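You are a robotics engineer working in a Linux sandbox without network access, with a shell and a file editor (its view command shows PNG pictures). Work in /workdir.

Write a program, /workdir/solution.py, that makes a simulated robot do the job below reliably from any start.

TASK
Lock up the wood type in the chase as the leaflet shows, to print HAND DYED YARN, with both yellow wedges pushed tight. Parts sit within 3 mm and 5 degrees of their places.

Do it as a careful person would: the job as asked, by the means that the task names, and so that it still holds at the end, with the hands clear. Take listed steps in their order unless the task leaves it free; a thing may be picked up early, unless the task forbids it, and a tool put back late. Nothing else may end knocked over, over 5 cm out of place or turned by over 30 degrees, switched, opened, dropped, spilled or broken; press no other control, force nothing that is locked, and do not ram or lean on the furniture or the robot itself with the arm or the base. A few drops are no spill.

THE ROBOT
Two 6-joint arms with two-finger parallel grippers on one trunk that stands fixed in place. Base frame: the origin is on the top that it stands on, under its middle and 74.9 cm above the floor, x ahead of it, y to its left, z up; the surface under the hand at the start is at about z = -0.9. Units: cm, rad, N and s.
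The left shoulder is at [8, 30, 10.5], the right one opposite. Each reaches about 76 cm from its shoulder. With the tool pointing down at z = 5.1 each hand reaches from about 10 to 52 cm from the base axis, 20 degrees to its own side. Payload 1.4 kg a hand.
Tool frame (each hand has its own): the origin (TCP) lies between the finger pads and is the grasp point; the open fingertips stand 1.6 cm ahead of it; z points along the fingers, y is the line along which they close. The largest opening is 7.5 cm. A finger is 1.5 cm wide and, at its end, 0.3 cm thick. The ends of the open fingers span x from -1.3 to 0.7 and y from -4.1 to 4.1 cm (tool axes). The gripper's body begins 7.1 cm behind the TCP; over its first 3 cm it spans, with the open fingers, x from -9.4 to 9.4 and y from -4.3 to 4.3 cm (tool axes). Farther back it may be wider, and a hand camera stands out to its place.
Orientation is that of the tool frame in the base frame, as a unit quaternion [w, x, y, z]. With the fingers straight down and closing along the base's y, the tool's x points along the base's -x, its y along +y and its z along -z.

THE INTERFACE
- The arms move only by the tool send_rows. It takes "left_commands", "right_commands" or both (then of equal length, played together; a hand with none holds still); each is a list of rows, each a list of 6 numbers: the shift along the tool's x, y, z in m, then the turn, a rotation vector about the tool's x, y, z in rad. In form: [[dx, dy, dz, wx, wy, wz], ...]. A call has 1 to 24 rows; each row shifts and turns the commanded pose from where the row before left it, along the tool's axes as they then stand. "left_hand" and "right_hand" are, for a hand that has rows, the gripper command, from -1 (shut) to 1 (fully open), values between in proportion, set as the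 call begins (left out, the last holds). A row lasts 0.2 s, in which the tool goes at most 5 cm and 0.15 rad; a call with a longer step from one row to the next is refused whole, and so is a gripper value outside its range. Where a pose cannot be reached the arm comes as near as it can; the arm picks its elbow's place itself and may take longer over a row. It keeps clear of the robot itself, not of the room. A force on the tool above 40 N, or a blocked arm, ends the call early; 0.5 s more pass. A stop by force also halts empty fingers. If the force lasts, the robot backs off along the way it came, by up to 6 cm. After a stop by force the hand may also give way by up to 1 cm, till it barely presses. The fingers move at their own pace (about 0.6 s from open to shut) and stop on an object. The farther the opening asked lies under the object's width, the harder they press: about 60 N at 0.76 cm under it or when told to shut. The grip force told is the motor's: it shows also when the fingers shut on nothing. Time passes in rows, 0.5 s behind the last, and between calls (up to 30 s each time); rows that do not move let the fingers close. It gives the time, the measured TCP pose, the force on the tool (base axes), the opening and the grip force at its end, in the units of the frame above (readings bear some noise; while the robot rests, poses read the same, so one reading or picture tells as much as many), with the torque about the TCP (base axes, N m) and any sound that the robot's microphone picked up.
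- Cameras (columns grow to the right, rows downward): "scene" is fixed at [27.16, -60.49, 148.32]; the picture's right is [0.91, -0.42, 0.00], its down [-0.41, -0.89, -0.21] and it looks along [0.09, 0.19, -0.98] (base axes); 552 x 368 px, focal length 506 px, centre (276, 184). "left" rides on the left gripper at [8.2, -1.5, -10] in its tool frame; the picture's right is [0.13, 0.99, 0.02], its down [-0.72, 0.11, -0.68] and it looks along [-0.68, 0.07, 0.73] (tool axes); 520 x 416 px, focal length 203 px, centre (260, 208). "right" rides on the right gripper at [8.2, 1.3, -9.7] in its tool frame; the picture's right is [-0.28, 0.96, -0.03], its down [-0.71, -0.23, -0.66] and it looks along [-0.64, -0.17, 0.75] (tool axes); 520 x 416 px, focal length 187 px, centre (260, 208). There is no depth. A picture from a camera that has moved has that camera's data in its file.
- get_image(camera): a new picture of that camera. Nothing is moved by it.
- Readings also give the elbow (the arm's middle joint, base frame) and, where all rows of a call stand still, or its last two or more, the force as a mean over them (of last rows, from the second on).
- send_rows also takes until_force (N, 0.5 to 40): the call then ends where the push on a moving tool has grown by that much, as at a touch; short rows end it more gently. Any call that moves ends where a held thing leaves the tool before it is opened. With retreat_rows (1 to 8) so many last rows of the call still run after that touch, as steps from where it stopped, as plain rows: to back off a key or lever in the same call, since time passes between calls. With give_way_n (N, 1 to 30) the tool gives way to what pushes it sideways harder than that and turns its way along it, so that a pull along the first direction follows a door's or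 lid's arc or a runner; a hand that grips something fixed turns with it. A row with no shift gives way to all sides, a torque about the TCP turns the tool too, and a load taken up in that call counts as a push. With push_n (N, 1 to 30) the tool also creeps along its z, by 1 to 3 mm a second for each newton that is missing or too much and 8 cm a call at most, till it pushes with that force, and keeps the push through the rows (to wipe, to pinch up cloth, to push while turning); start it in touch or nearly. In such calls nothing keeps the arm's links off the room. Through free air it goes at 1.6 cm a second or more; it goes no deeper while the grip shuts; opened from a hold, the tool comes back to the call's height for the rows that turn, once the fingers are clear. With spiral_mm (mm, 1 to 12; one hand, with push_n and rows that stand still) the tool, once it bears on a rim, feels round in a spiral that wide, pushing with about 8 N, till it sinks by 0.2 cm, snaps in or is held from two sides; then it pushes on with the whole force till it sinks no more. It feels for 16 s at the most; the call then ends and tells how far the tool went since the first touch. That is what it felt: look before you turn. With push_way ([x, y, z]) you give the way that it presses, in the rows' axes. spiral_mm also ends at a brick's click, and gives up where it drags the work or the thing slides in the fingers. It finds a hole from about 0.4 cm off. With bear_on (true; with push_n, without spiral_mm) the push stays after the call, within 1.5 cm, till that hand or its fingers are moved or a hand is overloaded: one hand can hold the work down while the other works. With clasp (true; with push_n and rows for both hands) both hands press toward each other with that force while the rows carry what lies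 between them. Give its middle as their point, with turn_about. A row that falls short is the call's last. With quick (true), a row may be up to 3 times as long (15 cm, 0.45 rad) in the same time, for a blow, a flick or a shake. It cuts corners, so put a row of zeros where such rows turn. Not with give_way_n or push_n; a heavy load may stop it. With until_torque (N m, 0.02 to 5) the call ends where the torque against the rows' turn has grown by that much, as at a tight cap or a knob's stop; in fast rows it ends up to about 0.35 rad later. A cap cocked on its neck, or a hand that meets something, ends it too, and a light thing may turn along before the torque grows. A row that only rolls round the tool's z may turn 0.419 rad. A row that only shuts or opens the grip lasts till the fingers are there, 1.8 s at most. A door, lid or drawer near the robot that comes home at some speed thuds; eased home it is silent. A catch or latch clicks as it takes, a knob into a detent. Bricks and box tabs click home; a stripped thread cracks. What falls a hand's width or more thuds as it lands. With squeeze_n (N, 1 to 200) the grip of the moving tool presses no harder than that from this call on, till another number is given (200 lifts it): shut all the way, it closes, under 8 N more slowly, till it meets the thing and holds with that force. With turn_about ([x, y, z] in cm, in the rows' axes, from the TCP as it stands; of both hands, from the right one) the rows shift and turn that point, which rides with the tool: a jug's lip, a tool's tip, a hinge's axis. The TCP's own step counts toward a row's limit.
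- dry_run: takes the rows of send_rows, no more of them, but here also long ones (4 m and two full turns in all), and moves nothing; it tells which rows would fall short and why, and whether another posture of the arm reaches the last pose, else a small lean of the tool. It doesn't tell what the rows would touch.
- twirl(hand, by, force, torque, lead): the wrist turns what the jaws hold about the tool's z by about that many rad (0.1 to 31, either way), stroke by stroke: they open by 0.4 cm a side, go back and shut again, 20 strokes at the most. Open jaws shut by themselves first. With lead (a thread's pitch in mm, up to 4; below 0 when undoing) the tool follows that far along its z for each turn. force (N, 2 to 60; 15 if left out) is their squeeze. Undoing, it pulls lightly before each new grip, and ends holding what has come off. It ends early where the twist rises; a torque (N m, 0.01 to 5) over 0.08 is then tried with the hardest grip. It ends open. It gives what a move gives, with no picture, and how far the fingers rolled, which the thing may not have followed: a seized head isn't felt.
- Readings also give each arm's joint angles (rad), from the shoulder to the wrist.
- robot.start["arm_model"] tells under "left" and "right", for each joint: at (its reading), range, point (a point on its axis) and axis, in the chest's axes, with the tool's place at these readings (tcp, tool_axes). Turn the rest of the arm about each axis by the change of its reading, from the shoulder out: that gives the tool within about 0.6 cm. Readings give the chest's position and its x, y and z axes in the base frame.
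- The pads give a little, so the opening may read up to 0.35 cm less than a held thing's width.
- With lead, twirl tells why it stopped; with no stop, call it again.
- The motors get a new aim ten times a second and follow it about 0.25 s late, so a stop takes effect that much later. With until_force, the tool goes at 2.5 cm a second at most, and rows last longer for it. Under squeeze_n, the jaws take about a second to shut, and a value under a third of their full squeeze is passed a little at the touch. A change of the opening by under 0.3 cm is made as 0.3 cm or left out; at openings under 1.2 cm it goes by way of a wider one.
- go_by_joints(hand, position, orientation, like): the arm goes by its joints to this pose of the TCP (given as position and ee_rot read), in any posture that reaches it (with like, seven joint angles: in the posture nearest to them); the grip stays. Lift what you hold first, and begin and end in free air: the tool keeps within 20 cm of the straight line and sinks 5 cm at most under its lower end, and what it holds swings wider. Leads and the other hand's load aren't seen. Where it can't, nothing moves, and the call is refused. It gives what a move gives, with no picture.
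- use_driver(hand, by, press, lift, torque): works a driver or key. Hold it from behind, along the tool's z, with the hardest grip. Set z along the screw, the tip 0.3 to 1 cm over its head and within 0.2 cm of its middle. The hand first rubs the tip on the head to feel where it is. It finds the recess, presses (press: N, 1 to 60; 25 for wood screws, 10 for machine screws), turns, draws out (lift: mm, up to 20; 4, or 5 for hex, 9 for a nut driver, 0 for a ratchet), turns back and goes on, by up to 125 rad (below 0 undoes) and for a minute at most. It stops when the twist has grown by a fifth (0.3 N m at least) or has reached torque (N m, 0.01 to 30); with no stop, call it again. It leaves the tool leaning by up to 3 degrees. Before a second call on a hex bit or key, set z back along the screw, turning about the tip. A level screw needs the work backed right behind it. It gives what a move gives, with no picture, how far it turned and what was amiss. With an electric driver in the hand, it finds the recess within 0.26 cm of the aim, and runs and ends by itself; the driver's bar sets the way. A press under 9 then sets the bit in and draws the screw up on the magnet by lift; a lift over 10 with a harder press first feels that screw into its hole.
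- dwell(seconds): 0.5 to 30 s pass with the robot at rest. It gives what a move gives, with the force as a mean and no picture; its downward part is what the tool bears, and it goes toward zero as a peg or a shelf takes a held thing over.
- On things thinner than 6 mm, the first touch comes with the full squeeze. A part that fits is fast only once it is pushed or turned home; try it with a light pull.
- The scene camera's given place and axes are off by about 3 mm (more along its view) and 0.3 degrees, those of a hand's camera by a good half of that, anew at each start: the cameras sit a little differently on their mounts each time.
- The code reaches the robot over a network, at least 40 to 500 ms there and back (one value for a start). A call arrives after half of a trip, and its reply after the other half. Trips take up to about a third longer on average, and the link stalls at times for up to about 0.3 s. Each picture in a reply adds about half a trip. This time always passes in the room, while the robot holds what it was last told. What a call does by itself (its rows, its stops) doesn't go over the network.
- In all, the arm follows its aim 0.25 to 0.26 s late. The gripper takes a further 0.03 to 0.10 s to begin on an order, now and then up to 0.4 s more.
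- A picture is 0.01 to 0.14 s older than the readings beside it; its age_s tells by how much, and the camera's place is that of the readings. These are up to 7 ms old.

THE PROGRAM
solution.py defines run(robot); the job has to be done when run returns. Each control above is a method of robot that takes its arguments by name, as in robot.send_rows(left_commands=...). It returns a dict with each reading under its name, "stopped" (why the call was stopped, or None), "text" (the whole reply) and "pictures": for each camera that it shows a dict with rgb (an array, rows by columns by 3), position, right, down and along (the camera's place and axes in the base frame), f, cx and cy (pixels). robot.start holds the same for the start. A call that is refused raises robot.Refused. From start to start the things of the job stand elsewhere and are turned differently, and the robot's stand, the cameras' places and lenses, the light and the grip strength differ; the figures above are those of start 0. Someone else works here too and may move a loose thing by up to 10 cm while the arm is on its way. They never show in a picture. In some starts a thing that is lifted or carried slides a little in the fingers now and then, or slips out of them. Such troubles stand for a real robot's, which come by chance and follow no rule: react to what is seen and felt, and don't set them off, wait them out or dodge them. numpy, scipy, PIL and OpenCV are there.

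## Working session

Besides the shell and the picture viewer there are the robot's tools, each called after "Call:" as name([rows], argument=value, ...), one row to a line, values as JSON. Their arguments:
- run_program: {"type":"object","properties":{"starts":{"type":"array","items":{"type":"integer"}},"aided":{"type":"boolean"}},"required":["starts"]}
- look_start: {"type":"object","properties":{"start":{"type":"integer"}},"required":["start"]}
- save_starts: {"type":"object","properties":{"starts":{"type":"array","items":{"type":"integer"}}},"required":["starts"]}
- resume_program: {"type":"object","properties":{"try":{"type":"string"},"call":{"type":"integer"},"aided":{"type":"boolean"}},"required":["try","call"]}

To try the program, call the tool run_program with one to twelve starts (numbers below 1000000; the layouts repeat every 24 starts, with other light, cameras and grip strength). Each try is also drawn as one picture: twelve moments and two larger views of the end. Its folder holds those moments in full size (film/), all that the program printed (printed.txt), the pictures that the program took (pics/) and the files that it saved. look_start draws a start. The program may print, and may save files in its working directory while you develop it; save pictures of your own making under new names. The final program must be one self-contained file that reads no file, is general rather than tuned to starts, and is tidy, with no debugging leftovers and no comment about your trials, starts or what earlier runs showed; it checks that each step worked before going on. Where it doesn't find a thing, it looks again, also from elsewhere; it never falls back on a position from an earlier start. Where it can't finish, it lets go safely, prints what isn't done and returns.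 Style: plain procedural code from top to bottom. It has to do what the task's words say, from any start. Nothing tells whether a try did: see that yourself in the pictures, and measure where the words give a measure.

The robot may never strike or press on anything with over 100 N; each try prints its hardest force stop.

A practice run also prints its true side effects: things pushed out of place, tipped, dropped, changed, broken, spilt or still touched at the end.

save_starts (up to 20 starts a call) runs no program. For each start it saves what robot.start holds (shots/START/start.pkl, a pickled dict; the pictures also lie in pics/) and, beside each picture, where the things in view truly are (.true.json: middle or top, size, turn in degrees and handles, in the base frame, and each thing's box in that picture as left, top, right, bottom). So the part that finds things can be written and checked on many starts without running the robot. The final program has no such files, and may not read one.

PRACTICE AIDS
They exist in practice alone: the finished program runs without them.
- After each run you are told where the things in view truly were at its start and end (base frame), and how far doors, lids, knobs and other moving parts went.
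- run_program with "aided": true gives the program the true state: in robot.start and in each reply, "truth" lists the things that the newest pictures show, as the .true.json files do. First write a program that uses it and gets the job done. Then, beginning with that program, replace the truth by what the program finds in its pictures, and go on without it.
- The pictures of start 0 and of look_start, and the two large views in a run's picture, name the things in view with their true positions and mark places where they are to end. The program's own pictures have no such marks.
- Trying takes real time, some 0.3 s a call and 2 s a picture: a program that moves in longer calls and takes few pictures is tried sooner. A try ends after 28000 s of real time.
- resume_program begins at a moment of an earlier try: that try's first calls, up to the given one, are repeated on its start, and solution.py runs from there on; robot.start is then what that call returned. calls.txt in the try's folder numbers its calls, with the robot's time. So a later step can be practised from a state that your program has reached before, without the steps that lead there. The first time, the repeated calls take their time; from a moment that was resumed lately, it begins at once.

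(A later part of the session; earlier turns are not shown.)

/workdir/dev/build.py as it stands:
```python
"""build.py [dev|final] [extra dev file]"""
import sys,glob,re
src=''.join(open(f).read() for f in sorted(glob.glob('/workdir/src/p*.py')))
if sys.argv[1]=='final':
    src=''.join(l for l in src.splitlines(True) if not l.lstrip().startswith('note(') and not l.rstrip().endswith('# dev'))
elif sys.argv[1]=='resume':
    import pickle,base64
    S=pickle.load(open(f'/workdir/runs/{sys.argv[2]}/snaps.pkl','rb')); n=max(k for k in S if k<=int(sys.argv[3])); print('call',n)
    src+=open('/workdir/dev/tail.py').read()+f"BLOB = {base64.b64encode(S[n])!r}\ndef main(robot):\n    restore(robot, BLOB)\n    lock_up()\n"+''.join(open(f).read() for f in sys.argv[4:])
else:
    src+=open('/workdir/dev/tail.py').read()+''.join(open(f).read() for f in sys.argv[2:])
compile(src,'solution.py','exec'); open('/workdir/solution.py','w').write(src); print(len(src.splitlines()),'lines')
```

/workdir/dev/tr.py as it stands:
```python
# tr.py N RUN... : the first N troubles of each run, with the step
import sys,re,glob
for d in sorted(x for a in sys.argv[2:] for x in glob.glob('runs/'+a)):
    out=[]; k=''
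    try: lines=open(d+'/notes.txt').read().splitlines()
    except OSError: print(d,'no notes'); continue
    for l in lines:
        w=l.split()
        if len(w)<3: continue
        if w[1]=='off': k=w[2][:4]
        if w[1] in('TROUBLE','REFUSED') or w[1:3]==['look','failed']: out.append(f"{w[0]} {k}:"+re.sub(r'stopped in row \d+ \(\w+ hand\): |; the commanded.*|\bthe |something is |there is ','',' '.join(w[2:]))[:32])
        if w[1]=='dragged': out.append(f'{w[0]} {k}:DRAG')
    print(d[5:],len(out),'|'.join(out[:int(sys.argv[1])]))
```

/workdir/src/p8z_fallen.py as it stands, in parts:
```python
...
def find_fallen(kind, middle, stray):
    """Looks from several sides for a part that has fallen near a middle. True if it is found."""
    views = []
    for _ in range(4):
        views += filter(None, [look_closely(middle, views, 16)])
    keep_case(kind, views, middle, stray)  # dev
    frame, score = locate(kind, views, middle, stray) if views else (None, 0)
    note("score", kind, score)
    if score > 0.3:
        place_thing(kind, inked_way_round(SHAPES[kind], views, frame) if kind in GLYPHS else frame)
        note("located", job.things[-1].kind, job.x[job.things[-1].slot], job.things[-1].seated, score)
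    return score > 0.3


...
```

```bash
cd /workdir && sed -i 's/score > 0.3$/score > 0.35/; s/if score > 0.3:/if score > 0.35:/' src/p8z_fallen.py && grep -n "score > " src/p8z_fallen.py && python dev/build.py dev && python -m pyflakes solution.py 2>/dev/null | head; cat dev/w1.py dev/end.py
```

```text
137:    if score > 0.35:
140:    return score > 0.35
2510 lines
# w1.py RUN... : last views flattened on the wedges' top plane in the chase's frame, with the target outlines
exec(open('dev/h.py').read()); ims=[]; R=24
for run in sys.argv[1:]:
    st,L=load(run); V=framed_views(st,L,len(L)-int(os.environ.get('B',40)),len(L)); job.chase=[t for t in job.things if t.kind=='chase'][0]; S=leaflet_steps()
    for j in (-2,-1):
        fr=in_chase([*S[j].spot[:2],0])@scaled(job.x[SIZE]); P=lattice(spread(6,1/R)[::-1],spread(6,1/R),[2.08])[:,[1,0,2]]; n=int(len(P)**.5)
        v=max(V[(1 if j==-2 else -1):],key=lambda v:sharpness(v,fr)*sample(v.image,pixels(v,inverse(v.frame)@fr,lattice([-2,0,2],[-2,0,2],[2])))[:,3].mean()**2)
        im=sample(v.rgb,pixels(v,inverse(v.frame)@fr,P)).reshape(n,n,3); im=(255*(im/255.)**.6).astype(np.uint8); eye=(inverse(fr)@v.frame)[:3,3]
        for s in S+[Record(kind='chase',spot=np.zeros(3))]:
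            sh=SHAPES[s.kind]; Q=apply(inverse(fr)@in_chase(s.spot)@scaled(job.x[SIZE]),np.c_[sh.outline,np.full(4,sh.top)] if s.kind!='chase' else np.c_[rectangle(*INSIDE),np.full(4,WALL_TOP-FLOOR)]); Q=eye+(Q-eye)*(eye[2]-2.08)/(eye[2]-Q[:,2:])
            for c in Q[:,:2]*[R,-R]+n//2: cv2.drawMarker(im,tuple(np.round(c).astype(int)),(0,255,0) if s.kind=='wedge' else (0,200,255),0,4)
        cv2.putText(im,f'{run[9:]} {v.call} {eye.round()}',(3,12),0,.4,(0,255,255)); ims.append(im)
ims+=[ims[0]*0]*(-len(ims)%4); cv2.imwrite('v/cu.png',np.vstack([np.hstack(ims[i:i+4]) for i in range(0,len(ims),4)])[...,::-1])
# end.py GLOB : worst true end offsets in the chase's frame (aided logs)
exec(open('dev/h.py').read())
for d in sorted(glob.glob('runs/'+sys.argv[1])):
    if not os.path.exists(d+'/log.pkl'): continue
    st,L=load(d[5:])
    for l in L[::-1]:
        tr=l.get('r',{}).get('truth',[])
        if len(tr)>=14: break
    c=[t for t in tr if 'chase' in t['name']][0]; s=sum(c['size'][:2])/42.38; C=at_spot([*c['centre'][:2],np.radians(c['yaw'])]); S=leaflet_steps(); D=[]
    for t in tr[1:]:
        k=kind_of(t); sp=spot_of(inverse(C)@at_spot([*t['centre'][:2],np.radians(t['yaw']+YAW0.get(k,0))]))/[s,s,1]
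        if k in 'SO': continue
        b=min((x for x in S if x.kind==k),key=lambda x:length((x.spot-sp)[:2])); e=sp-b.spot; e[2]=np.degrees(wrap(e[2],SHAPES[k].period)); D.append((length(e[:2]),k,e))
    print(d[5:],len(D),max(D,key=lambda e:e[0]))
```

Call:
run_program(starts=[5,16,22,32,35,49,50,51,52,54], aided=true)

```text
start 5: the program ran to its end; ended at 1745 s after 766 calls; force stops 0; side effects: none; picture: runs/023_start5/film.png
truly, at the start (base frame, cm): iron chase middle [41.0, -18.7, 0.1], turned -47.0 degrees; letter d block middle [46.5, -2.7, 0.4], turned -48.0 degrees; letter n block middle [37.1, 10.6, 0.4], turned -148.0 degrees; letter a block middle [63.0, -35.8, 0.4], turned -165.0 degrees; letter h block middle [65.1, -54.7, 0.4], turned 98.0 degrees; furniture strip middle [51.0, -42.0, 0.1], turned -121.0 degrees; letter d block middle [9.0, -9.0, 0.4], turned -161.0 degrees; letter e block middle [-2.6, -10.8, 0.4], turned 145.0 degrees; letter y block middle [37.5, 2.3, 0.4], turned 128.0 degrees; letter d block middle [64.6, -28.7, 0.4], turned 109.0 degrees; furniture strip middle [43.4, -40.2, 0.1], turned -104.0 degrees; letter n block middle [25.5, -37.4, 0.4], turned -165.0 degrees; letter r block middle [15.5, -20.9, 0.4], turned 33.0 degrees; letter a block middle [22.2, -12.3, 0.4], turned 24.0 degrees; letter y block middle [31.7, -5.7, 0.4], turned -26.0 degrees; dark taper stick middle [28.2, -27.8, 0.1], turned -41.0 degrees
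truly, at the end (base frame, cm): iron chase middle [41.0, -18.7, 0.1], turned -47.0 degrees; letter d block middle [37.7, -12.5, 0.9], turned -47.0 degrees; letter n block middle [33.7, -16.1, 0.9], turned 133.0 degrees; letter a block middle [37.9, -20.7, 0.9], turned -47.0 degrees; letter h block middle [48.3, -16.2, 0.9], turned 133.0 degrees; furniture strip middle [39.1, -18.0, 0.6], turned -47.0 degrees; letter d block middle [41.6, -8.9, 0.9], turned -47.0 degrees; letter e block middle [39.8, -14.8, 0.9], turned -47.0 degrees; letter y block middle [40.3, -23.3, 0.9], turned -47.0 degrees; letter d block middle [44.4, -19.8, 0.9], turned -47.0 degrees; furniture strip middle [43.0, -14.4, 0.6], turned -47.0 degrees; letter n block middle [43.8, -11.3, 0.9], turned 133.0 degrees; letter r block middle [35.8, -18.3, 0.9], turned -47.0 degrees; letter a block middle [46.1, -13.8, 0.9], turned -47.0 degrees; letter y block middle [42.0, -17.3, 0.9], turned -47.0 degrees; dark taper stick middle [46.6, -22.1, 0.6], turned 43.0 degrees
calls 766 real 2133 cpu 211 mem 556

start 16: the program ran to its end; ended at 2951 s after 1071 calls; force stops 0; side effects: none; picture: runs/023_start16/film.png
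truly, at the start (base frame, cm): iron chase middle [31.0, -0.9, 0.3], turned -104.0 degrees; letter d block middle [24.1, -17.6, 0.6], turned 124.0 degrees; letter n block middle [48.9, 16.3, 0.6], turned 151.0 degrees; letter a block middle [52.6, 21.2, 0.6], turned 46.0 degrees; letter h block middle [48.6, 5.1, 0.6], turned 131.0 degrees; furniture strip middle [21.1, -34.9, 0.4], turned -169.0 degrees; letter d block middle [18.6, 19.0, 0.6], turned 72.0 degrees; letter e block middle [37.9, -27.6, 0.6], turned 149.0 degrees; letter y block middle [40.5, -19.4, 0.6], turned 91.0 degrees; letter d block middle [16.7, 28.6, 0.6], turned -89.0 degrees; furniture strip middle [51.4, -39.3, 0.4], turned 34.0 degrees; letter n block middle [32.2, -19.5, 0.6], turned 94.0 degrees; letter r block middle [33.0, 16.3, 0.6], turned 95.0 degrees; letter a block middle [25.8, 20.9, 0.6], turned -116.0 degrees; letter y block middle [33.3, 36.2, 0.6], turned -175.0 degrees; dark taper stick middle [14.9, 6.7, 0.4], turned 70.0 degrees
truly, at the end (base frame, cm): iron chase middle [31.0, -0.9, 0.3], turned -104.0 degrees; letter d block middle [40.0, 4.3, 1.2], turned -104.0 degrees; letter n block middle [29.0, 7.0, 1.2], turned -104.0 degrees; letter a block middle [27.4, 0.6, 1.2], turned -104.0 degrees; letter h block middle [37.5, -6.0, 1.2], turned 76.0 degrees; furniture strip middle [30.5, 1.2, 0.9], turned -104.0 degrees; letter d block middle [34.5, 5.6, 1.2], turned -104.0 degrees; letter e block middle [33.7, 2.4, 1.2], turned -104.0 degrees; letter y block middle [32.9, -1.0, 1.2], turned -104.0 degrees; letter d block middle [32.0, -4.7, 1.2], turned -104.0 degrees; furniture strip middle [36.0, -0.2, 0.9], turned 76.0 degrees; letter n block middle [39.2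, 0.9, 1.2], turned 76.0 degrees; letter r block middle [28.2, 3.9, 1.2], turned -104.0 degrees; letter a block middle [38.3, -2.5, 1.2], turned -104.0 degrees; letter y block middle [26.5, -3.1, 1.2], turned -104.0 degrees; dark taper stick middle [31.2, -8.0, 0.9], turned -14.0 degrees
Giving up: no wedge is to be seen
Not done: part 17 (wedge) is not tight.
Not done: part 18 (wedge) is not in its place.
calls 1071 real 2808 cpu 364 mem 622

start 22: the program ran to its end; ended at 3395 s after 1440 calls; force stops 0; side effects: tf spare o was pushed out of place; picture: runs/023_start22/film.png
truly, at the start (base frame, cm): iron chase middle [22.4, -17.4, 0.3], turned -85.0 degrees; letter d block middle [-2.6, 9.1, 0.6], turned -126.0 degrees; letter n block middle [20.4, 7.7, 0.6], turned -130.0 degrees; letter a block middle [36.3, 16.5, 0.6], turned -146.0 degrees; letter h block middle [31.9, 28.5, 0.6], turned -96.0 degrees; furniture strip middle [23.0, -32.9, 0.3], turned 13.0 degrees; letter d block middle [5.6, 16.0, 0.6], turned 84.0 degrees; letter e block middle [36.8, -32.1, 0.6], turned 16.0 degrees; letter y block middle [36.4, -3.7, 0.6], turned 92.0 degrees; letter d block middle [32.7, 2.4, 0.6], turned 121.0 degrees; furniture strip middle [16.6, -47.8, 0.3], turned 103.0 degrees; letter n block middle [40.7, -14.9, 0.6], turned -101.0 degrees; letter r block middle [41.0, -41.2, 0.6], turned 5.0 degrees; letter a block middle [19.7, 23.5, 0.6], turned 52.0 degrees; letter y block middle [12.8, 16.0, 0.6], turned 177.0 degrees; dark taper stick middle [49.1, -31.8, 0.3], turned 18.0 degrees
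truly, at the end (base frame, cm): iron chase middle [22.4, -17.3, 0.3], turned -86.0 degrees; letter d block middle [-2.6, 9.1, 0.6], turned -126.0 degrees; letter n block middle [18.0, -11.0, 1.1], turned 96.0 degrees; letter a block middle [18.7, -17.1, 1.1], turned -84.0 degrees; letter h block middle [29.6, -19.9, 1.1], turned -86.0 degrees; furniture strip middle [26.6, -15.2, 0.8], turned -86.0 degrees; letter d block middle [24.4, -20.7, 1.1], turned -86.0 degrees; letter e block middle [23.9, -14.1, 1.1], turned -86.0 degrees; letter y block middle [24.1, -17.3, 1.1], turned -86.0 degrees; letter d block middle [28.8, -10.2, 1.1], turned -86.0 degrees; furniture strip middle [21.2, -15.7, 0.8], turned -84.0 degrees; letter n block middle [29.1, -13.4, 1.1], turned 94.0 degrees; letter r block middle [18.4, -14.0, 1.1], turned -84.0 degrees; letter a block middle [29.3, -16.6, 1.1], turned -86.0 degrees; letter y block middle [19.1, -20.6, 1.1], turned -84.0 degrees; dark taper stick middle [24.6, -23.8, 0.8], turned 4.0 degrees
Not done: part 7 (E) is not in its place.
Not done: part 8 (Y) is not in its place.
Not done: part 9 (D) is not in its place.
Not done: part 11 (N) is not in its place.
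Not done: part 12 (R) is not in its place.
Not done: part 15 (dark taper) is not in its place.
calls 1440 real 3398 cpu 407 mem 643

start 32: the program ran to its end; ended at 1529 s after 668 calls; force stops 0; side effects: none; picture: runs/023_start32/film.png
truly, at the start (base frame, cm): iron chase middle [36.3, -28.6, 0.6], turned -79.0 degrees; letter d block middle [50.1, -22.8, 0.9], turned 17.0 degrees; letter n block middle [35.3, -14.5, 0.9], turned -117.0 degrees; letter a block middle [27.5, 0.4, 0.9], turned 79.0 degrees; letter h block middle [22.8, -66.3, 0.9], turned -52.0 degrees; furniture strip middle [25.1, -47.1, 0.7], turned 5.0 degrees; letter d block middle [20.7, -13.7, 0.9], turned 11.0 degrees; letter e block middle [49.2, -54.9, 0.9], turned 72.0 degrees; letter y block middle [46.3, 2.0, 0.9], turned 151.0 degrees; letter d block middle [21.7, -40.5, 0.9], turned 161.0 degrees; furniture strip middle [57.0, -62.6, 0.7], turned 13.0 degrees; letter n block middle [17.3, -24.2, 0.9], turned 68.0 degrees; letter r block middle [12.0, -2.8, 0.9], turned 36.0 degrees; letter a block middle [43.6, -44.8, 0.9], turned 136.0 degrees; letter y block middle [52.2, -43.1, 0.9], turned -97.0 degrees; dark taper stick middle [33.3, -57.1, 0.7], turned 20.0 degrees
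truly, at the end (base frame, cm): iron chase middle [36.3, -28.6, 0.6], turned -79.0 degrees; letter d block middle [36.8, -21.9, 1.4], turned -79.0 degrees; letter n block middle [42.4, -24.0, 1.4], turned 101.0 degrees; letter a block middle [43.1, -27.2, 1.4], turned -79.0 degrees; letter h block middle [43.7, -30.4, 1.4], turned -79.0 degrees; furniture strip middle [40.2, -26.1, 1.2], turned -79.0 degrees; letter d block middle [41.8, -20.9, 1.4], turned -79.0 degrees; letter e block middle [37.3, -24.9, 1.4], turned -79.0 degrees; letter y block middle [37.9, -28.0, 1.4], turned -79.0 degrees; letter d block middle [38.6, -31.4, 1.4], turned -79.0 degrees; furniture strip middle [35.1, -27.1, 1.2], turned -79.0 degrees; letter n block middle [31.6, -22.8, 1.4], turned 101.0 degrees; letter r block middle [32.2, -25.7, 1.4], turned -79.0 degrees; letter a block middle [32.8, -28.7, 1.4], turned -79.0 degrees; letter y block middle [33.5, -32.2, 1.4], turned -79.0 degrees; dark taper stick middle [39.2, -34.4, 1.2], turned 11.0 degrees
Not done: part 15 (dark taper) is not in its place.
calls 668 real 1974 cpu 192 mem 514

start 35: the program ran to its end; ended at 1737 s after 714 calls; force stops 0; side effects: none; picture: runs/023_start35/film.png
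truly, at the start (base frame, cm): iron chase middle [37.0, -17.1, 0.3], turned -81.0 degrees; letter d block middle [44.8, 6.5, 0.6], turned -39.0 degrees; letter n block middle [7.0, 10.6, 0.6], turned 98.0 degrees; letter a block middle [13.6, -18.3, 0.6], turned 144.0 degrees; letter h block middle [53.2, 17.0, 0.6], turned 75.0 degrees; furniture strip middle [34.4, -33.9, 0.3], turned 5.0 degrees; letter d block middle [19.5, 10.3, 0.6], turned -21.0 degrees; letter e block middle [19.3, 2.4, 0.6], turned -62.0 degrees; letter y block middle [17.7, 19.3, 0.6], turned 151.0 degrees; letter d block middle [28.9, 1.8, 0.6], turned -96.0 degrees; furniture strip middle [32.4, -38.3, 0.3], turned 16.0 degrees; letter n block middle [37.9, -1.3, 0.6], turned -177.0 degrees; letter r block middle [29.4, -44.3, 0.6], turned -41.0 degrees; letter a block middle [21.5, -42.4, 0.6], turned -92.0 degrees; letter y block middle [58.8, -47.3, 0.6], turned -153.0 degrees; dark taper stick middle [54.3, -58.8, 0.3], turned 168.0 degrees
truly, at the end (base frame, cm): iron chase middle [37.0, -17.1, 0.3], turned -81.0 degrees; letter d block middle [39.3, -20.1, 1.2], turned -81.0 degrees; letter n block middle [32.2, -10.7, 1.2], turned 99.0 degrees; letter a block middle [33.2, -17.1, 1.2], turned -81.0 degrees; letter h block middle [44.8, -19.2, 1.2], turned 99.0 degrees; furniture strip middle [35.8, -15.4, 0.9], turned 99.0 degrees; letter d block middle [37.7, -9.9, 1.2], turned -81.0 degrees; letter e block middle [38.2, -13.1, 1.2], turned -81.0 degrees; letter y block middle [38.7, -16.5, 1.2], turned -81.0 degrees; letter d block middle [43.2, -9.0, 1.2], turned -81.0 degrees; furniture strip middle [41.2, -14.5, 0.9], turned 99.0 degrees; letter n block middle [43.7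, -12.3, 1.2], turned 99.0 degrees; letter r block middle [32.7, -13.8, 1.2], turned -81.0 degrees; letter a block middle [44.3, -15.7, 1.2], turned -81.0 degrees; letter y block middle [33.8, -20.8, 1.2], turned -81.0 degrees; dark taper stick middle [39.9, -23.3, 0.9], turned 9.0 degrees
calls 714 real 2102 cpu 199 mem 521

start 49: the program ran to its end; ended at 1429 s after 580 calls; force stops 0; side effects: none; picture: runs/023_start49/film.png
truly, at the start (base frame, cm): iron chase middle [29.9, -21.9, 0.0], turned -42.0 degrees; letter d block middle [16.9, 13.2, 0.3], turned 135.0 degrees; letter n block middle [30.5, -0.5, 0.3], turned -29.0 degrees; letter a block middle [22.6, -5.7, 0.3], turned 137.0 degrees; letter h block middle [39.8, -8.4, 0.3], turned -145.0 degrees; furniture strip middle [30.3, -55.6, 0.0], turned -12.0 degrees; letter d block middle [66.5, -45.9, 0.3], turned -27.0 degrees; letter e block middle [25.3, -44.0, 0.3], turned 109.0 degrees; letter y block middle [21.1, -37.7, 0.3], turned -141.0 degrees; letter d block middle [50.0, -22.8, 0.3], turned 29.0 degrees; furniture strip middle [45.3, -38.9, 0.0], turned 49.0 degrees; letter n block middle [-9.5, -21.3, 0.3], turned -89.0 degrees; letter r block middle [47.0, -15.8, 0.3], turned -143.0 degrees; letter a block middle [-8.1, -5.3, 0.3], turned -32.0 degrees; letter y block middle [66.0, -30.9, 0.3], turned 150.0 degrees; dark taper stick middle [36.1, -39.0, 0.0], turned 49.0 degrees
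truly, at the end (base frame, cm): iron chase middle [29.9, -21.9, 0.0], turned -42.0 degrees; letter d block middle [29.6, -11.1, 0.9], turned -42.0 degrees; letter n block middle [32.3, -13.5, 0.9], turned 138.0 degrees; letter a block middle [35.0, -16.0, 0.9], turned -42.0 degrees; letter h block middle [37.8, -18.5, 0.9], turned 138.0 degrees; furniture strip middle [31.7, -16.9, 0.6], turned -42.0 degrees; letter d block middle [33.8, -22.8, 0.9], turned -42.0 degrees; letter e block middle [28.2, -17.8, 0.9], turned -42.0 degrees; letter y block middle [30.9, -20.2, 0.9], turned -42.0 degrees; letter d block middle [25.6, -15.5, 0.9], turned -42.0 degrees; furniture strip middle [27.7, -21.3, 0.6], turned -42.0 degrees; letter n block middle [21.6, -19.8, 0.9], turned 138.0 degrees; letter r block middle [24.1, -22.1, 0.9], turned -42.0 degrees; letter a block middle [-13.4, -2.4, 0.3], turned 16.0 degrees; letter y block middle [66.0, -30.9, 0.3], turned 150.0 degrees; dark taper stick middle [36.1, -39.0, 0.0], turned 49.0 degrees
Giving up: the A has slipped out
Not done: part 13 (A) is not in its place.
Not done: part 14 (Y) is not in its place.
Not done: part 15 (dark taper) is not in its place.
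Not done: part 16 (red taper) is not in its place.
Not done: part 17 (wedge) is not in its place.
Not done: part 18 (wedge) is not in its place.
calls 580 real 1808 cpu 247 mem 513

start 50: the program ran to its end; ended at 1941 s after 821 calls; force stops 0; side effects: none; picture: runs/023_start50/film.png
truly, at the start (base frame, cm): iron chase middle [31.4, 4.7, 0.1], turned -98.0 degrees; letter d block middle [32.8, 31.2, 0.4], turned -92.0 degrees; letter n block middle [48.1, 9.4, 0.4], turned -60.0 degrees; letter a block middle [53.2, 32.2, 0.4], turned 171.0 degrees; letter h block middle [44.6, -8.9, 0.4], turned 36.0 degrees; furniture strip middle [14.9, -9.6, 0.1], turned 2.0 degrees; letter d block middle [20.3, 25.8, 0.4], turned -100.0 degrees; letter e block middle [26.2, 25.3, 0.4], turned -3.0 degrees; letter y block middle [33.9, 23.8, 0.4], turned -91.0 degrees; letter d block middle [1.4, -17.9, 0.4], turned -61.0 degrees; furniture strip middle [22.8, -20.1, 0.1], turned 166.0 degrees; letter n block middle [47.4, 26.0, 0.4], turned -12.0 degrees; letter r block middle [46.3, 2.5, 0.4], turned 79.0 degrees; letter a block middle [28.8, 37.7, 0.4], turned -168.0 degrees; letter y block middle [10.0, 10.0, 0.4], turned -144.0 degrees; dark taper stick middle [31.1, -13.7, 0.1], turned 172.0 degrees
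truly, at the end (base frame, cm): iron chase middle [31.4, 4.7, 0.1], turned -98.0 degrees; letter d block middle [34.0, 11.3, 0.9], turned -98.0 degrees; letter n block middle [28.6, 12.1, 0.9], turned -98.0 degrees; letter a block middle [38.6, 3.9, 0.9], turned -98.0 degrees; letter h block middle [38.1, 0.5, 0.9], turned 82.0 degrees; furniture strip middle [30.6, 6.7, 0.7], turned 82.0 degrees; letter d block middle [39.5, 10.6, 0.9], turned -98.0 degrees; letter e block middle [33.6, 8.2, 0.9], turned -98.0 degrees; letter y block middle [33.2, 4.8, 0.9], turned -98.0 degrees; letter d block middle [32.7, 1.2, 0.9], turned -98.0 degrees; furniture strip middle [36.1, 6.0, 0.7], turned -98.0 degrees; letter n block middle [39.0, 7.3, 0.9], turned -98.0 degrees; letter r block middle [28.2, 9.1, 0.9], turned -98.0 degrees; letter a block middle [27.8, 5.8, 0.9], turned -98.0 degrees; letter y block middle [27.3, 2.2, 0.9], turned -98.0 degrees; dark taper stick middle [32.3, -2.0, 0.7], turned -8.0 degrees
calls 821 real 2226 cpu 250 mem 513

start 51: the program ran to its end; ended at 1833 s after 705 calls; force stops 0; side effects: none; picture: runs/023_start51/film.png
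truly, at the start (base frame, cm): iron chase middle [34.3, -0.2, 0.4], turned -93.0 degrees; letter d block middle [48.2, 32.9, 0.7], turned 130.0 degrees; letter n block middle [53.4, 27.2, 0.7], turned -103.0 degrees; letter a block middle [35.5, -30.0, 0.7], turned 102.0 degrees; letter h block middle [42.3, -16.8, 0.7], turned 76.0 degrees; furniture strip middle [23.0, -37.0, 0.5], turned -152.0 degrees; letter d block middle [16.1, -5.5, 0.7], turned 109.0 degrees; letter e block middle [25.6, 18.6, 0.7], turned -103.0 degrees; letter y block middle [49.8, 17.7, 0.7], turned -51.0 degrees; letter d block middle [36.9, 16.9, 0.7], turned 141.0 degrees; furniture strip middle [25.1, -22.7, 0.5], turned 168.0 degrees; letter n block middle [40.9, -22.7, 0.7], turned -105.0 degrees; letter r block middle [33.5, -20.2, 0.7], turned -106.0 degrees; letter a block middle [30.7, 28.9, 0.7], turned -172.0 degrees; letter y block middle [18.2, 13.0, 0.7], turned 38.0 degrees; dark taper stick middle [41.6, -40.9, 0.5], turned 8.0 degrees
truly, at the end (base frame, cm): iron chase middle [34.3, -0.2, 0.4], turned -93.0 degrees; letter d block middle [35.9, -3.6, 1.3], turned -93.0 degrees; letter n block middle [30.8, 7.0, 1.3], turned -93.0 degrees; letter a block middle [41.6, -0.4, 1.3], turned -93.0 degrees; letter h block middle [41.4, -3.9, 1.3], turned 87.0 degrees; furniture strip middle [33.4, 1.7, 1.0], turned -93.0 degrees; letter d block middle [36.4, 6.7, 1.3], turned -93.0 degrees; letter e block middle [36.2, 3.4, 1.3], turned -93.0 degrees; letter y block middle [30.4, -3.1, 1.3], turned -93.0 degrees; letter d block middle [41.9, 6.4, 1.3], turned -93.0 degrees; furniture strip middle [38.9, 1.4, 1.0], turned -93.0 degrees; letter n block middle [41.8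, 3.1, 1.3], turned -93.0 degrees; letter r block middle [30.7, 3.9, 1.3], turned -93.0 degrees; letter a block middle [30.5, 0.6, 1.3], turned -93.0 degrees; letter y block middle [36.1, 0.0, 1.3], turned -93.0 degrees; dark taper stick middle [35.8, -6.9, 1.0], turned -3.0 degrees
calls 705 real 2071 cpu 167 mem 512

start 52: the program ran to its end; ended at 1857 s after 785 calls; force stops 0; side effects: none; picture: runs/023_start52/film.png
truly, at the start (base frame, cm): iron chase middle [37.7, -16.8, 0.3], turned -56.0 degrees; letter d block middle [39.6, -40.7, 0.6], turned 141.0 degrees; letter n block middle [13.9, -21.4, 0.6], turned -109.0 degrees; letter a block middle [9.4, -14.4, 0.6], turned -11.0 degrees; letter h block middle [50.3, -46.5, 0.6], turned -64.0 degrees; furniture strip middle [36.5, -35.6, 0.3], turned -137.0 degrees; letter d block middle [74.6, -26.3, 0.6], turned -84.0 degrees; letter e block middle [33.5, 4.9, 0.6], turned 146.0 degrees; letter y block middle [19.3, -7.5, 0.6], turned 15.0 degrees; letter d block middle [12.1, -0.9, 0.6], turned 28.0 degrees; furniture strip middle [58.1, -57.7, 0.3], turned 136.0 degrees; letter n block middle [21.9, 16.0, 0.6], turned -3.0 degrees; letter r block middle [57.6, -41.8, 0.6], turned 2.0 degrees; letter a block middle [37.6, 13.4, 0.6], turned 139.0 degrees; dark taper stick middle [58.1, -32.8, 0.3], turned -39.0 degrees; red taper stick middle [69.6, -39.6, 0.3], turned -155.0 degrees
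truly, at the end (base frame, cm): iron chase middle [37.7, -16.8, 0.3], turned -56.0 degrees; letter d block middle [35.4, -10.2, 1.1], turned -56.0 degrees; letter n block middle [30.9, -13.1, 1.1], turned -56.0 degrees; letter a block middle [43.5, -12.7, 1.1], turned -56.0 degrees; letter h block middle [45.4, -15.5, 1.1], turned -56.0 degrees; furniture strip middle [40.4, -12.9, 0.8], turned 124.0 degrees; letter d block middle [40.9, -18.5, 1.1], turned -56.0 degrees; letter e block middle [37.1, -12.8, 1.1], turned -56.0 degrees; letter y block middle [38.9, -15.6, 1.1], turned -56.0 degrees; letter d block middle [39.8, -7.3, 1.1], turned -56.0 degrees; furniture strip middle [35.9, -15.8, 0.8], turned 124.0 degrees; letter n block middle [41.6, -10.0, 1.1], turned 124.0 degrees; letter r block middle [32.6, -15.7, 1.1], turned -56.0 degrees; letter a block middle [34.3, -18.3, 1.1], turned -56.0 degrees; letter y block middle [36.3, -21.3, 1.1], turned -56.0 degrees; dark taper stick middle [42.7, -21.1, 0.8], turned 34.0 degrees
calls 785 real 2192 cpu 198 mem 518

start 54: the program ran to its end; ended at 1874 s after 780 calls; force stops 0; side effects: none; picture: runs/023_start54/film.png
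truly, at the start (base frame, cm): iron chase middle [38.5, -16.5, 0.8], turned -29.0 degrees; letter n block middle [27.2, -5.0, 1.0], turned 110.0 degrees; letter a block middle [41.3, -0.2, 1.0], turned -75.0 degrees; letter h block middle [56.4, -11.0, 1.0], turned 46.0 degrees; furniture strip middle [51.0, -37.5, 0.8], turned -131.0 degrees; letter d block middle [75.8, -21.9, 1.0], turned -116.0 degrees; letter e block middle [2.8, -15.9, 1.0], turned 6.0 degrees; letter y block middle [32.4, -31.0, 1.0], turned 52.0 degrees; letter d block middle [21.1, -8.4, 1.0], turned -145.0 degrees; furniture strip middle [50.0, -26.4, 0.8], turned 37.0 degrees; letter n block middle [18.3, -27.9, 1.0], turned -64.0 degrees; letter r block middle [62.7, -31.5, 1.0], turned -98.0 degrees; letter a block middle [23.1, 9.7, 1.0], turned 156.0 degrees; letter y block middle [15.6, 16.1, 1.0], turned -124.0 degrees; dark taper stick middle [68.4, -45.5, 0.8], turned 102.0 degrees; red taper stick middle [60.9, -42.1, 0.8], turned 73.0 degrees
truly, at the end (base frame, cm): iron chase middle [38.5, -16.5, 0.8], turned -29.0 degrees; letter d block middle [36.1, -7.3, 1.5], turned -29.0 degrees; letter n block middle [38.9, -8.9, 1.5], turned -29.0 degrees; letter a block middle [36.3, -19.3, 1.5], turned -29.0 degrees; letter h block middle [44.5, -12.0, 1.5], turned -29.0 degrees; furniture strip middle [36.5, -16.5, 1.3], turned 151.0 degrees; letter d block middle [42.0, -16.5, 1.5], turned -29.0 degrees; letter e block middle [36.2, -13.3, 1.5], turned -29.0 degrees; letter y block middle [39.0, -14.9, 1.5], turned -29.0 degrees; letter d block middle [33.6, -11.9, 1.5], turned -29.0 degrees; furniture strip middle [39.1, -11.9, 1.3], turned -29.0 degrees; letter n block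 middle [31.0, -16.4, 1.5], turned 151.0 degrees; letter r block middle [33.6, -17.8, 1.5], turned -29.0 degrees; letter a block middle [41.7, -10.4, 1.5], turned -29.0 degrees; letter y block middle [39.3, -21.0, 1.5], turned -29.0 degrees; dark taper stick middle [44.7, -18.0, 1.3], turned 61.0 degrees
calls 780 real 2236 cpu 217 mem 521
```

```bash
cd /workdir; python dev/end.py '023_*'; python dev/tr.py 14 '023_*' | cut -c1-520; grep " end dark" runs/023_start32/notes.txt;  python dev/w1.py 023_start5 023_start32 023_start35 023_start50 023_start51 023_start52 023_start54
```

```text
023_start16 15 (np.float64(0.09152147448398551), 'D', array([-0.06, -0.07,  0.  ]))
023_start22 15 (np.float64(34.178645901105526), 'D', array([-22.39, -25.82, -40.  ]))
023_start32 15 (np.float64(0.12141893188110857), 'Y', array([0.09, 0.08, 0.  ]))
023_start35 15 (np.float64(0.07372050832755843), 'A', array([-0.07,  0.03,  0.  ]))
023_start49 15 (np.float64(42.26588215689075), 'A', array([-41.14,  -9.7 ,  58.  ]))
023_start5 15 (np.float64(0.11358237030435413), 'Y', array([-0.1 , -0.05,  0.  ]))
023_start50 15 (np.float64(0.13559070923128644), 'D', array([ 0.02, -0.13,  0.  ]))
023_start51 15 (np.float64(0.13738939139730683), 'N', array([ 0.05, -0.13,  0.  ]))
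023_start52 15 (np.float64(0.10151081465154548), 'N', array([ 0.05, -0.09,  0.  ]))
023_start54 15 (np.float64(0.09162238293307579), 'N', array([ 0.07, -0.06,  0.  ]))
023_start16 6 829 wedg:wedge is not where it was|837 wedg:fingers have missed wedge|841 wedg:wedge has moved|848 wedg:fingers have missed wedge|925 wedg:fingers have missed wedge|934 wedg:fingers have missed wedge
023_start22 10 331 D:fingers have missed D|339 D:fingers have missed D|348 D:fingers have missed D|360 D:fingers have missed D|995 red:arm fell short|1008 red:in way down|1229 wedg:held thing left tool|1230 wedg:wedge has slipped out|1303 wedg:arm fell short|1399 wedg:arm fell short
023_start32 2 266 Y:Y is not where it was|276 Y:Y is gone
023_start35 0 
023_start49 45 63 D:held thing left tool|64 D:D has slipped out|260 E:held thing left tool|261 E:E has slipped out|365 D:D is gone|530 A:no clear way for arm|530 A:no clear way for arm|534 A:A is not where it was|548 A:DRAG|552 A:no clear way for arm|552 A:no clear way for arm|552 A:no clear way for arm|552 A:no clear way for arm|552 A:no clear way for arm
023_start5 4 180 H:DRAG|200 H:H sits badly in fingers|431 N:N is not where it was|439 N:N is gone
023_start50 6 124 A:held thing left tool|125 A:A has slipped out|332 D:DRAG|335 D:arm fell short|536 Y:held thing left tool|582 dark:held thing left tool
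023_start51 0 
023_start52 2 315 D:DRAG|326 D:DRAG
023_start54 7 233 E:arm fell short|238 E:arm fell short|334 D:DRAG|345 D:DRAG|411 N:arm fell short|413 N:arm fell short|530 dark:DRAG
666 end dark taper [0.11 0.45 0.09] 
```

View /workdir/v/cu.png

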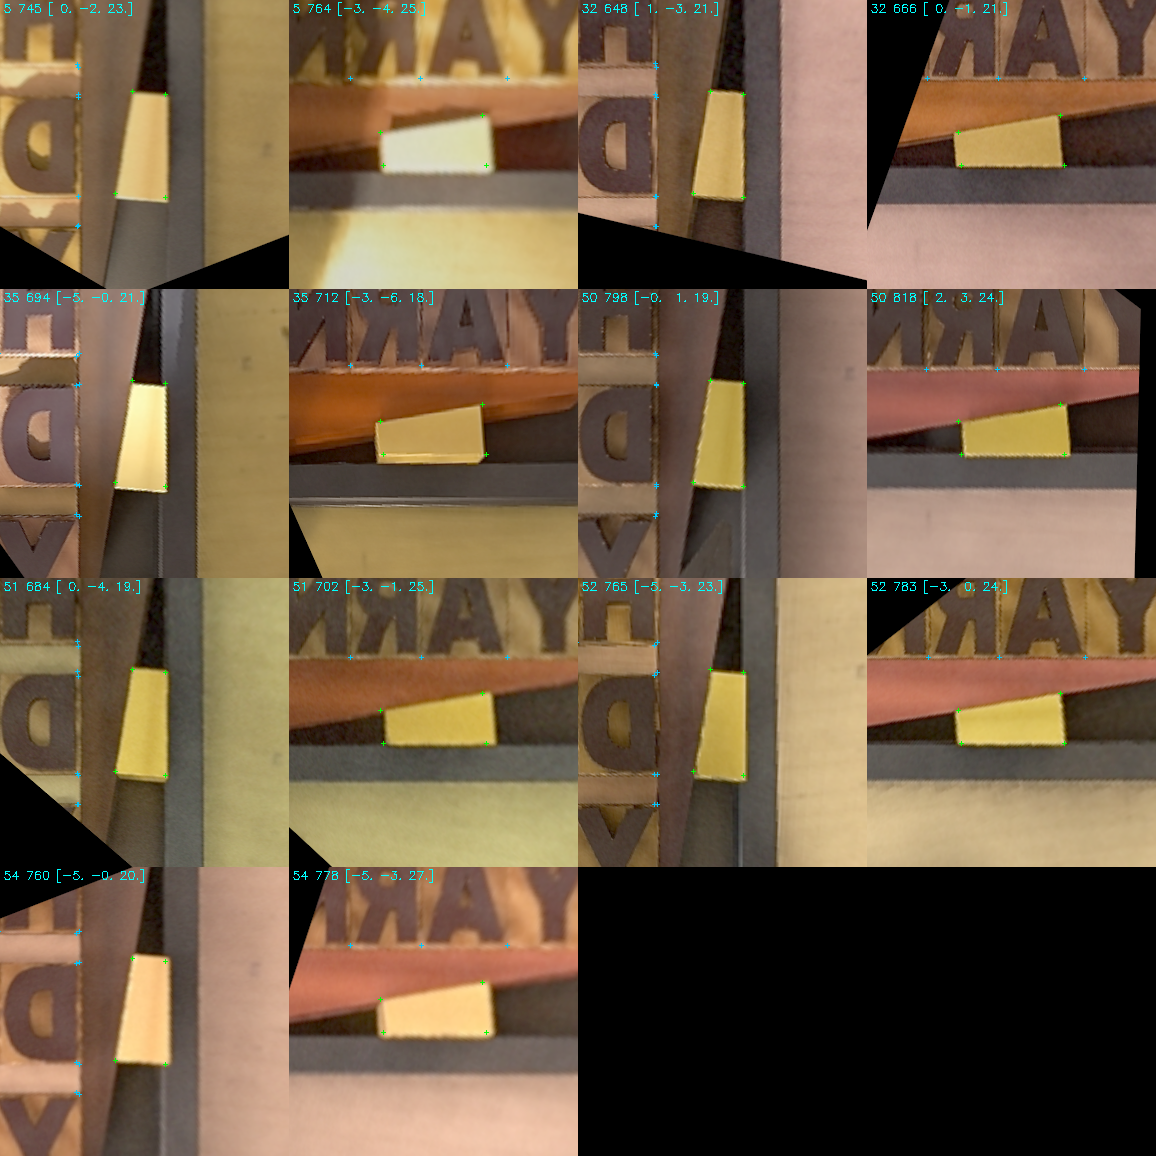

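```bash
cd /workdir && awk '$1>=528' runs/023_start49/notes.txt | cut -c1-150 | uniq -c | grep -v "off A loose" | awk '!s[$0]++' | head -40; echo; awk '$1>=55 && $1<=85 || $1>=258 && $1<=275 || $1>=358 && $1<=380' runs/023_start49/notes.txt | grep -E "TROUB|score|located|ink|off" | cut -c1-100
```

```text
      1 528 pushed 0 1.21 [-0.49  0.23 -0.11]
      1 530 off R [0.01 0.04 0.29] 
      1 530 fetch A [-6.57 -5.39 -0.55] right 6.77 at [-0.   -1.19  2.06] z [ 0.    0.66 -0.75] y [-1.  0.  0.]
      1 530 TROUBLE there is no clear way for the arm
      1 532 anchor [-0.01 -0.01 -0.01 -0.01  0.    0.01]
      1 534 TROUBLE the A is not where it was
      1 538 drag plan left 1.58 [ 1.31  0.87  0.38  6.    1.04  0.96 -1.13]
      1 538 drag plan right 1.33 [ 1.67  0.97  0.45  6.   -0.14  0.32  1.52]
      1 538 drag A [-6.68 -5.36 -0.55] 3.97 1.33 [-5.97  0.61  0.  ]
      1 542 descend [ 0.02 -0.09  0.1 ]
      1 546 descend [ 0.02 -0.14 -0.19]
      1 547 hooked False [ 0.09 -0.19 -0.64]
      1 548 dragged [-0.91 -0.95 -0.77]
      1 550 fetch A [-10.14  -4.22  -0.55] left 6.00 at [-0.11 -0.09  2.45] z [ 0.12  0.1  -0.99] y [-0.  -1.  -0.1]
      1 552 TROUBLE there is no clear way for the arm
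      1 552 fetch A [-10.14  -4.22  -0.55] left 6.38 at [-0.11 -0.09  2.45] z [ 0.12  0.1  -0.99] y [-0.  -1.  -0.1]
      1 552 fetch A [-10.14  -4.22  -0.55] left 5.97 at [-0.11 -0.09  2.45] z [ 0.12  0.1  -0.99] y [-0.  -1.  -0.1]
      1 552 fetch A [-10.14  -4.22  -0.55] left 6.30 at [-0.11 -0.09  2.45] z [ 0.12  0.1  -0.99] y [-0.  -1.  -0.1]
      1 552 fetch A [-10.14  -4.22  -0.55] left 5.95 at [-0.11 -0.09  2.45] z [ 0.12  0.1  -0.99] y [-0.  -1.  -0.1]
      1 552 fetch A [-10.14  -4.22  -0.55] left 5.98 at [-0.11 -0.09  2.45] z [ 0.12  0.1  -0.99] y [-0.  -1.  -0.1]
      1 552 fetch A [-10.14  -4.22  -0.55] left 6.26 at [-0.11 -0.09  2.45] z [ 0.12  0.1  -0.99] y [-0.  -1.  -0.1]
      1 552 fetch A [-10.14  -4.22  -0.55] left 5.96 at [-0.11 -0.09  2.45] z [ 0.12  0.1  -0.99] y [-0.  -1.  -0.1]
      1 552 fetch A [-10.14  -4.22  -0.55] left 5.94 at [-0.11 -0.09  2.45] z [ 0.12  0.1  -0.99] y [-0.  -1.  -0.1]
      1 552 fetch A [-10.14  -4.22  -0.55] left 5.99 at [-0.11 -0.09  2.45] z [ 0.12  0.1  -0.99] y [-0.  -1.  -0.1]
      1 552 fetch A [-10.14  -4.22  -0.55] left 6.06 at [-0.11 -0.09  2.45] z [ 0.12  0.1  -0.99] y [-0.  -1.  -0.1]
      1 552 fetch A [-10.14  -4.22  -0.55] left 6.15 at [-0.11 -0.09  2.45] z [ 0.12  0.1  -0.99] y [-0.  -1.  -0.1]
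      1 552 fetch A [-10.14  -4.22  -0.55] left 6.08 at [-0.11 -0.09  2.45] z [ 0.12  0.1  -0.99] y [-0.  -1.  -0.1]
      1 552 fetch A [-10.14  -4.22  -0.55] left 6.33 at [-0.11 -0.09  2.45] z [ 0.12  0.1  -0.99] y [-0.  -1.  -0.1]
      1 556 STOP None e_rot: [0.465, 0.299, 0.816, -0.169] right_wrist_force: [1.2, 0.5, 2.4] right_wrist_torque: [0.01, 0.0, -0.05] right_finger_gap: 0.0 rig
      1 556 TROUBLE the arm fell short
      1 557 REFUSED go_by_joints it found no way there; nothing moved
      1 558 REFUSED go_by_joints it found no way there; nothing moved
      1 559 REFUSED go_by_joints it found no way there; nothing moved
      1 560 fetch A [-10.14  -4.22  -0.55] right 6.77 at [ 0.07 -0.71  2.36] z [-0.08  0.56 -0.82] y [-1.   0.   0.1]
      1 560 TROUBLE there is no clear way for the arm
      1 560 fetch A [-10.14  -4.22  -0.55] left 7.90 at [-0.6  -0.09  2.41] z [-0.   0.1 -1. ] y [-0.  -1.  -0.1]
      1 561 STOP None rot: [0.465, 0.299, 0.816, -0.169] right_wrist_force: [0.3, 1.6, 1.4] right_wrist_torque: [-0.01, 0.02, -0.05] right_finger_gap: 0.0 rig
      1 561 TROUBLE the arm fell short
      1 562 REFUSED go_by_joints it found no way there; nothing moved
      1 563 REFUSED go_by_joints it found no way there; nothing moved

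63 TROUBLE stopped in row 8 (right hand): the held thing left the tool; the commanded pose is now th
64 TROUBLE the D has slipped out
73 score D 0.81
73 ink [ 1.4   0.    0.   -0.32]
73 located D [ 50.57 -22.27  -0.     0.     0.     0.  ] False 0.81
73 off D loose
260 TROUBLE stopped in row 9 (right hand): the held thing left the tool; the commanded pose is now t
261 TROUBLE the E has slipped out
270 score E 0.74
270 ink [ 1.52  0.    0.   -1.18]
270 located E [ 25.7  -40.15   2.28   0.     0.     0.  ] False 0.74
270 off E loose
365 TROUBLE the D is gone
374 score D 0.78
379 ink [-0.29 -0.11  0.09 -0.17]
379 located D fallen on face 0 [ 35.11 -24.94  -0.65   0.56   0.     0.  ] True 0.78
379 off D loose
```

```bash
cd /workdir && sed -n '/^def oddness/,/^def go_over/p;/^def survey/,$p' src/p7_survey.py; grep -E "fetch D|grip D|survey|missed|found" runs/023_start22/notes.txt | cut -c1-110 | head -24
```

```text
def oddness(kind, spot):
    """What speaks against a find: lying far from the chase, or being a block when all letters are known."""
    far = length(spot[:2] - job.middle) - 48
    return 0.015 * max(far, 0) + 0.1 * ("block" in kind and sum(thing.kind in GLYPHS for thing in job.things) >= 14)


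def close_ups(views, frame, shape):
    """The views that show the surroundings of a frame, flattened, latest first."""
    flats = []
    for view in views[::-1]:
        grain = sharpness(view, frame)
        if grain > 3 and sample(view.image, pixels(view, inverse(view.frame) @ frame, shape.face))[:, 3].mean() > 0.45:
            flat = flatten(view, frame, shape.top, abs(shape.outline).max(0) + 5)
            flat.view, flat.weight = view, min(grain / 4 - 0.6, 1.3)
            flats.append(flat)
    return flats[:3] + sorted(flats[3:], key=lambda flat: -flat.weight)[:4]


def second_opinion(flat, kind, spot, score):
    """What to add to a match's score. A stick's edges end, unlike those of the table or of a patch of light.
    A letter stands on a block, which is yellower than its face."""
    shape = SHAPES[kind]
    if kind in FAMILIES[1]:
        return min(0.65 * score - match_scores(flat, shape, spot_of(at_spot(spot) @ shift([-6, 6])))[0].max(), 0)
    if kind not in GLYPHS:
        return 0
    sides = np.repeat([0.22, -0.22], len(shape.edges))
    edges = np.tile(shape.edges, (2, 1))
    points = apply(at_spot(spot), np.c_[edges[:, :2] + sides[:, None] * edges[:, 2:4], 0 * sides])
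    yellow = sample(flat.image, points[:, :2] * GRAIN + flat.half) @ [1, 0, -1, 0]
    block = match_scores(flat, shape.block, spot[None])[0][0]
    return 0.15 * min(unit(yellow - yellow.mean()) @ unit(sides) - 0.5, 0.25) + 0.3 * min(block - 0.35, 0.1)


def evidence(flats, kind, spot):
    """How well the close-ups show a part near a spot. The latest alone may decide, as it may be new there."""
    shape, frame, results = SHAPES[kind], flats[0].frame, []
    ring = np.c_[shape.edges[:, :2] + 2 * shape.edges[:, 2:4], np.ones(len(shape.edges))]
    for flat in flats:
        found, score, share = best_match(flat, shape, spot[None], edges_in_view(flat.view, shape, frame @ at_spot(spot))[1])
        to_camera = inverse(flat.view.frame) @ frame @ at_spot(found)
        results.append([max(2 * share - 0.9, 0) * flat.weight, score + second_opinion(flat, kind, found, score), *found,
                        *mean_colour(flat.view, to_camera, shape.face), *mean_colour(flat.view, to_camera, ring)])
    weights, values = np.array(results)[:, 0] + 1e-9, np.array(results)[:, 1:]
    latest = np.clip(2.2 - np.cumsum(weights) + weights, 0, weights)
    if latest @ values[:, 0] / 2.2 - 0.15 > weights @ values[:, 0] / weights.sum():
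        weights = latest
    mean = weights @ values / weights.sum()
    spot, score = spot_of(frame @ at_spot(mean[1:4])), mean[0] * weights.sum() / (weights.sum() + 0.05)
    return Record(kind=kind, spot=spot, weight=weights.sum(),
                  score=score - tint_misfit(kind, mean[4:7], mean[7:]) - oddness(kind, spot))


def identify(flats, kinds):
    """Which of the kinds the close-ups show best, and by how much it leads the next kind or way round."""
    guesses = []
    for kind in kinds:
        shape = SHAPES[kind]
        radius = length(shape.outline).max()
        for turn in np.arange(0, shape.period - 1, np.pi if radius > 4 else np.pi / 2):
            spots = lattice(spread(0.24 * radius, 0.33), spread(0.2 * radius, 0.28), turn + spread(0.9 / radius, 0.46 / radius))
            total = sum(flat.weight * np.multiply(*match_scores(flat, shape, spots)) for flat in flats)
            guesses.append((total.max(), kind, spots[total.argmax()]))
    guesses.sort(key=lambda guess: -guess[0])
    best, second, *_ = sorted((evidence(flats, kind, spot) for _, kind, spot in guesses[:5]), key=lambda find: -find.score)
    best.lead, best.outline = best.score - second.score, footprint(best.kind, best.spot)
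    return best


def footprint(kind, spot, margin=0):
    return apply(at_spot(spot), np.c_[grown(SHAPES[kind].outline * job.x[SIZE], margin), np.zeros(4)])[:, :2]


def overlap(first, second, share=0.2):
    """Whether more than a share of one of two four-sided outlines lies in the other."""
    if (first.min(0) > second.max(0)).any() or (second.min(0) > first.max(0)).any():
        return False
    u, v = lattice(*[np.linspace(0.04, 0.96, 13)] * 2).T
    blend = np.c_[(1 - u) * (1 - v), u * (1 - v), u * v, (1 - u) * v]
    return any((((blend @ a)[:, None] - b) * outward(b) @ [1, 1] < 0).all(1).mean() > share
               for a, b in ((first, second), (second, first)))


def discover(views, kinds, known):
    """The parts of these kinds that the views show beside the known things, best first."""
    taken = [footprint(thing.kind, job.x[thing.slot[:3]]) for thing in known] + FEET + job.phantoms
    frames = proposals(views, [SHAPES[kind] for kind in kinds], taken)
    frames = [near for near in frames[distance_to(job.fixtures[0], frames[:, :3, 3]) > -0.5]
              if not any(overlap(footprint(kinds[0], spot_of(near)), other) for other in taken)]
    finds = [identify(flats, kinds) for near in frames[:min(8 + 2 * len(views), 45)]
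             if (flats := close_ups(views, near, SHAPES[kinds[0]]))]
    kept = []
    for find in sorted(finds, key=lambda find: -find.score):
        if not any(overlap(find.outline, other) for other in taken):
            # the shadow or the side of another thing can pass for a part
            find.score -= 0.1 * any(overlap(footprint(find.kind, find.spot, 0.5), other, 0.01) for other in taken)
            taken += [find.outline] * int(find.score > 0.4)
            kept.append(find)
    return sorted(kept, key=lambda find: -find.score)


def discover_letters(view):
    """Adds the letters that a view shows for the first time, or more clearly as another letter."""
    sure = [thing for thing in job.things if thing.kind not in GLYPHS or thing.seen == job.looks and thing.score > 0.6]
    matches = []
    for find in discover([view], list(GLYPHS), sure):
        rivals = [thing for thing in job.things if overlap(find.outline, footprint(thing.kind, job.x[thing.slot[:3]]))]
        if find.score > 0.48 and all(find.score > thing.score + 0.02 for thing in rivals):
            for thing in rivals:
                forget(thing)
            thing = new_thing(find.kind, find.spot, 4, find.score)
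            matches.append((thing, shape_frame(thing)))
    view.frame = None
    correct(view, matches)
    view.frame = camera_frame(view)


def go_over(views):
def survey():
    """Finds the leaflet, so as to keep clear of it, then the chase and the parts."""
    scenes = [soften(new_view(job.robot.start["pictures"]["scene"], None))]
    job.leaflet = seek_pose(scenes, 2, leaflet_pairs, (48, 0), (42, 74))
    set_fixtures(2)
    park_both()
    scenes.append(soften(scene_view()))
    job.leaflet = seek_pose(scenes, 2, leaflet_pairs, (48, 0), (42, 74))
    set_fixtures(2)
    middle = job.middle = find_chase(scenes, (at_spot(job.leaflet) @ shift(0, -20))[:2, 3], 20)[:2]
    note("leaflet", job.leaflet, "chase", middle)
    views, round_trip = [], sweep(middle, 55)
    for view in islice(round_trip, 20):
        views.append(view)
        discover_letters(view)
    for arm in job.arms:
        sight_fingers(arm, [arm.lens] + [view for view in views if view.arm is arm])
    go_over(views)
    soft = [soften(view) for view in views]
    job.leaflet = refine_pose(soft + scenes, 2, leaflet_pairs, [job.leaflet], 0.4)
    set_fixtures(0.5)
    job.chase = new_thing("chase", find_chase(soft + scenes, middle, 12), 0.3)
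    note("leaflet", job.leaflet, "chase", job.x[job.chase.slot[:3]], job.x[:2])
    checked = []
    for attempt in range(5):
        for thing in job.things:
            if thing is not job.chase:
                forget(thing)
        doubtful = [find for find in take_stock(views) if all(length((find.spot - spot)[:2]) > 3 for spot in checked)]
        note("stock", len(views), [k for k in set(NEEDED) if lacking(k)], [(f.kind, f.spot[:2].round(), round(f.score, 2), round(f.weight, 1), round(f.lead, 2)) for f in doubtful])
        complete = all(lacking(kind) <= 0 for kind in NEEDED)
        go_over(views[-20:])
        if complete and not doubtful or attempt == 4:
            break
        for find in doubtful[:5]:
            checked.append(find.spot)
            for _ in range(2):
                views += filter(None, [look_closely(find.spot, views)])
        views += islice(round_trip, 0 if complete else 6)
    job.easy = easy_ground()
    job.ground = np.vstack([job.x[thing.slot[:2]] for thing in job.things] + FEET)
    note("things", *[f"{t.kind}:{t.score:.2f}" for t in job.things])
129 fetch D [33.51  2.27  2.12] right 0.16 at [ 0.   -0.    2.15] z [-0.  0. -1.] y [-0. -1.  0.]
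136 grip D 4.03 3.96
323 fetch D [29.58 23.   -1.44] left 0.40 at [-0.   -0.    2.15] z [ 0.  0. -1.] y [-1.  0.  0.]
330 grip D 3.24 3.64
331 TROUBLE the fingers have missed the D
332 fetch D [29.49 23.11 -1.43] left 1.35 at [-0.11  0.    2.19] z [ 0.12  0.   -0.99] y [0. 1. 0.]
338 grip D 4.03 4.40
339 TROUBLE the fingers have missed the D
340 fetch D [29.53 23.12 -1.32] left 3.47 at [-0.   -0.41  2.21] z [ 0.    0.24 -0.97] y [-1.  0.  0.]
347 grip D 3.24 3.64
348 TROUBLE the fingers have missed the D
349 fetch D [29.68 23.38 -1.38] right 4.40 at [ 0.51 -0.    2.13] z [-0.56  0.   -0.83] y [-0. -1.  0.]
359 grip D 4.03 4.44
360 TROUBLE the fingers have missed the D
361 fetch D [29.4  23.33 -1.26] left 5.03 at [-0.52  0.    2.21] z [ 0.35  0.   -0.94] y [0. 1. 0.]
369 grip D 4.03 4.38
543 fetch D [ 6.41 15.98  1.46] left 7.09 at [-0.71 -0.19  2.68] z [ 0.12  0.22 -0.97] y [-0.   -0.98 -0.22]
551 grip D 4.03 4.12
566 fetch D [18.17 -3.71  2.76] right 0.79 at [-0.    0.    2.15] z [ 0.  0. -1.] y [0. 1. 0.]
576 grip D 4.03 3.96
```

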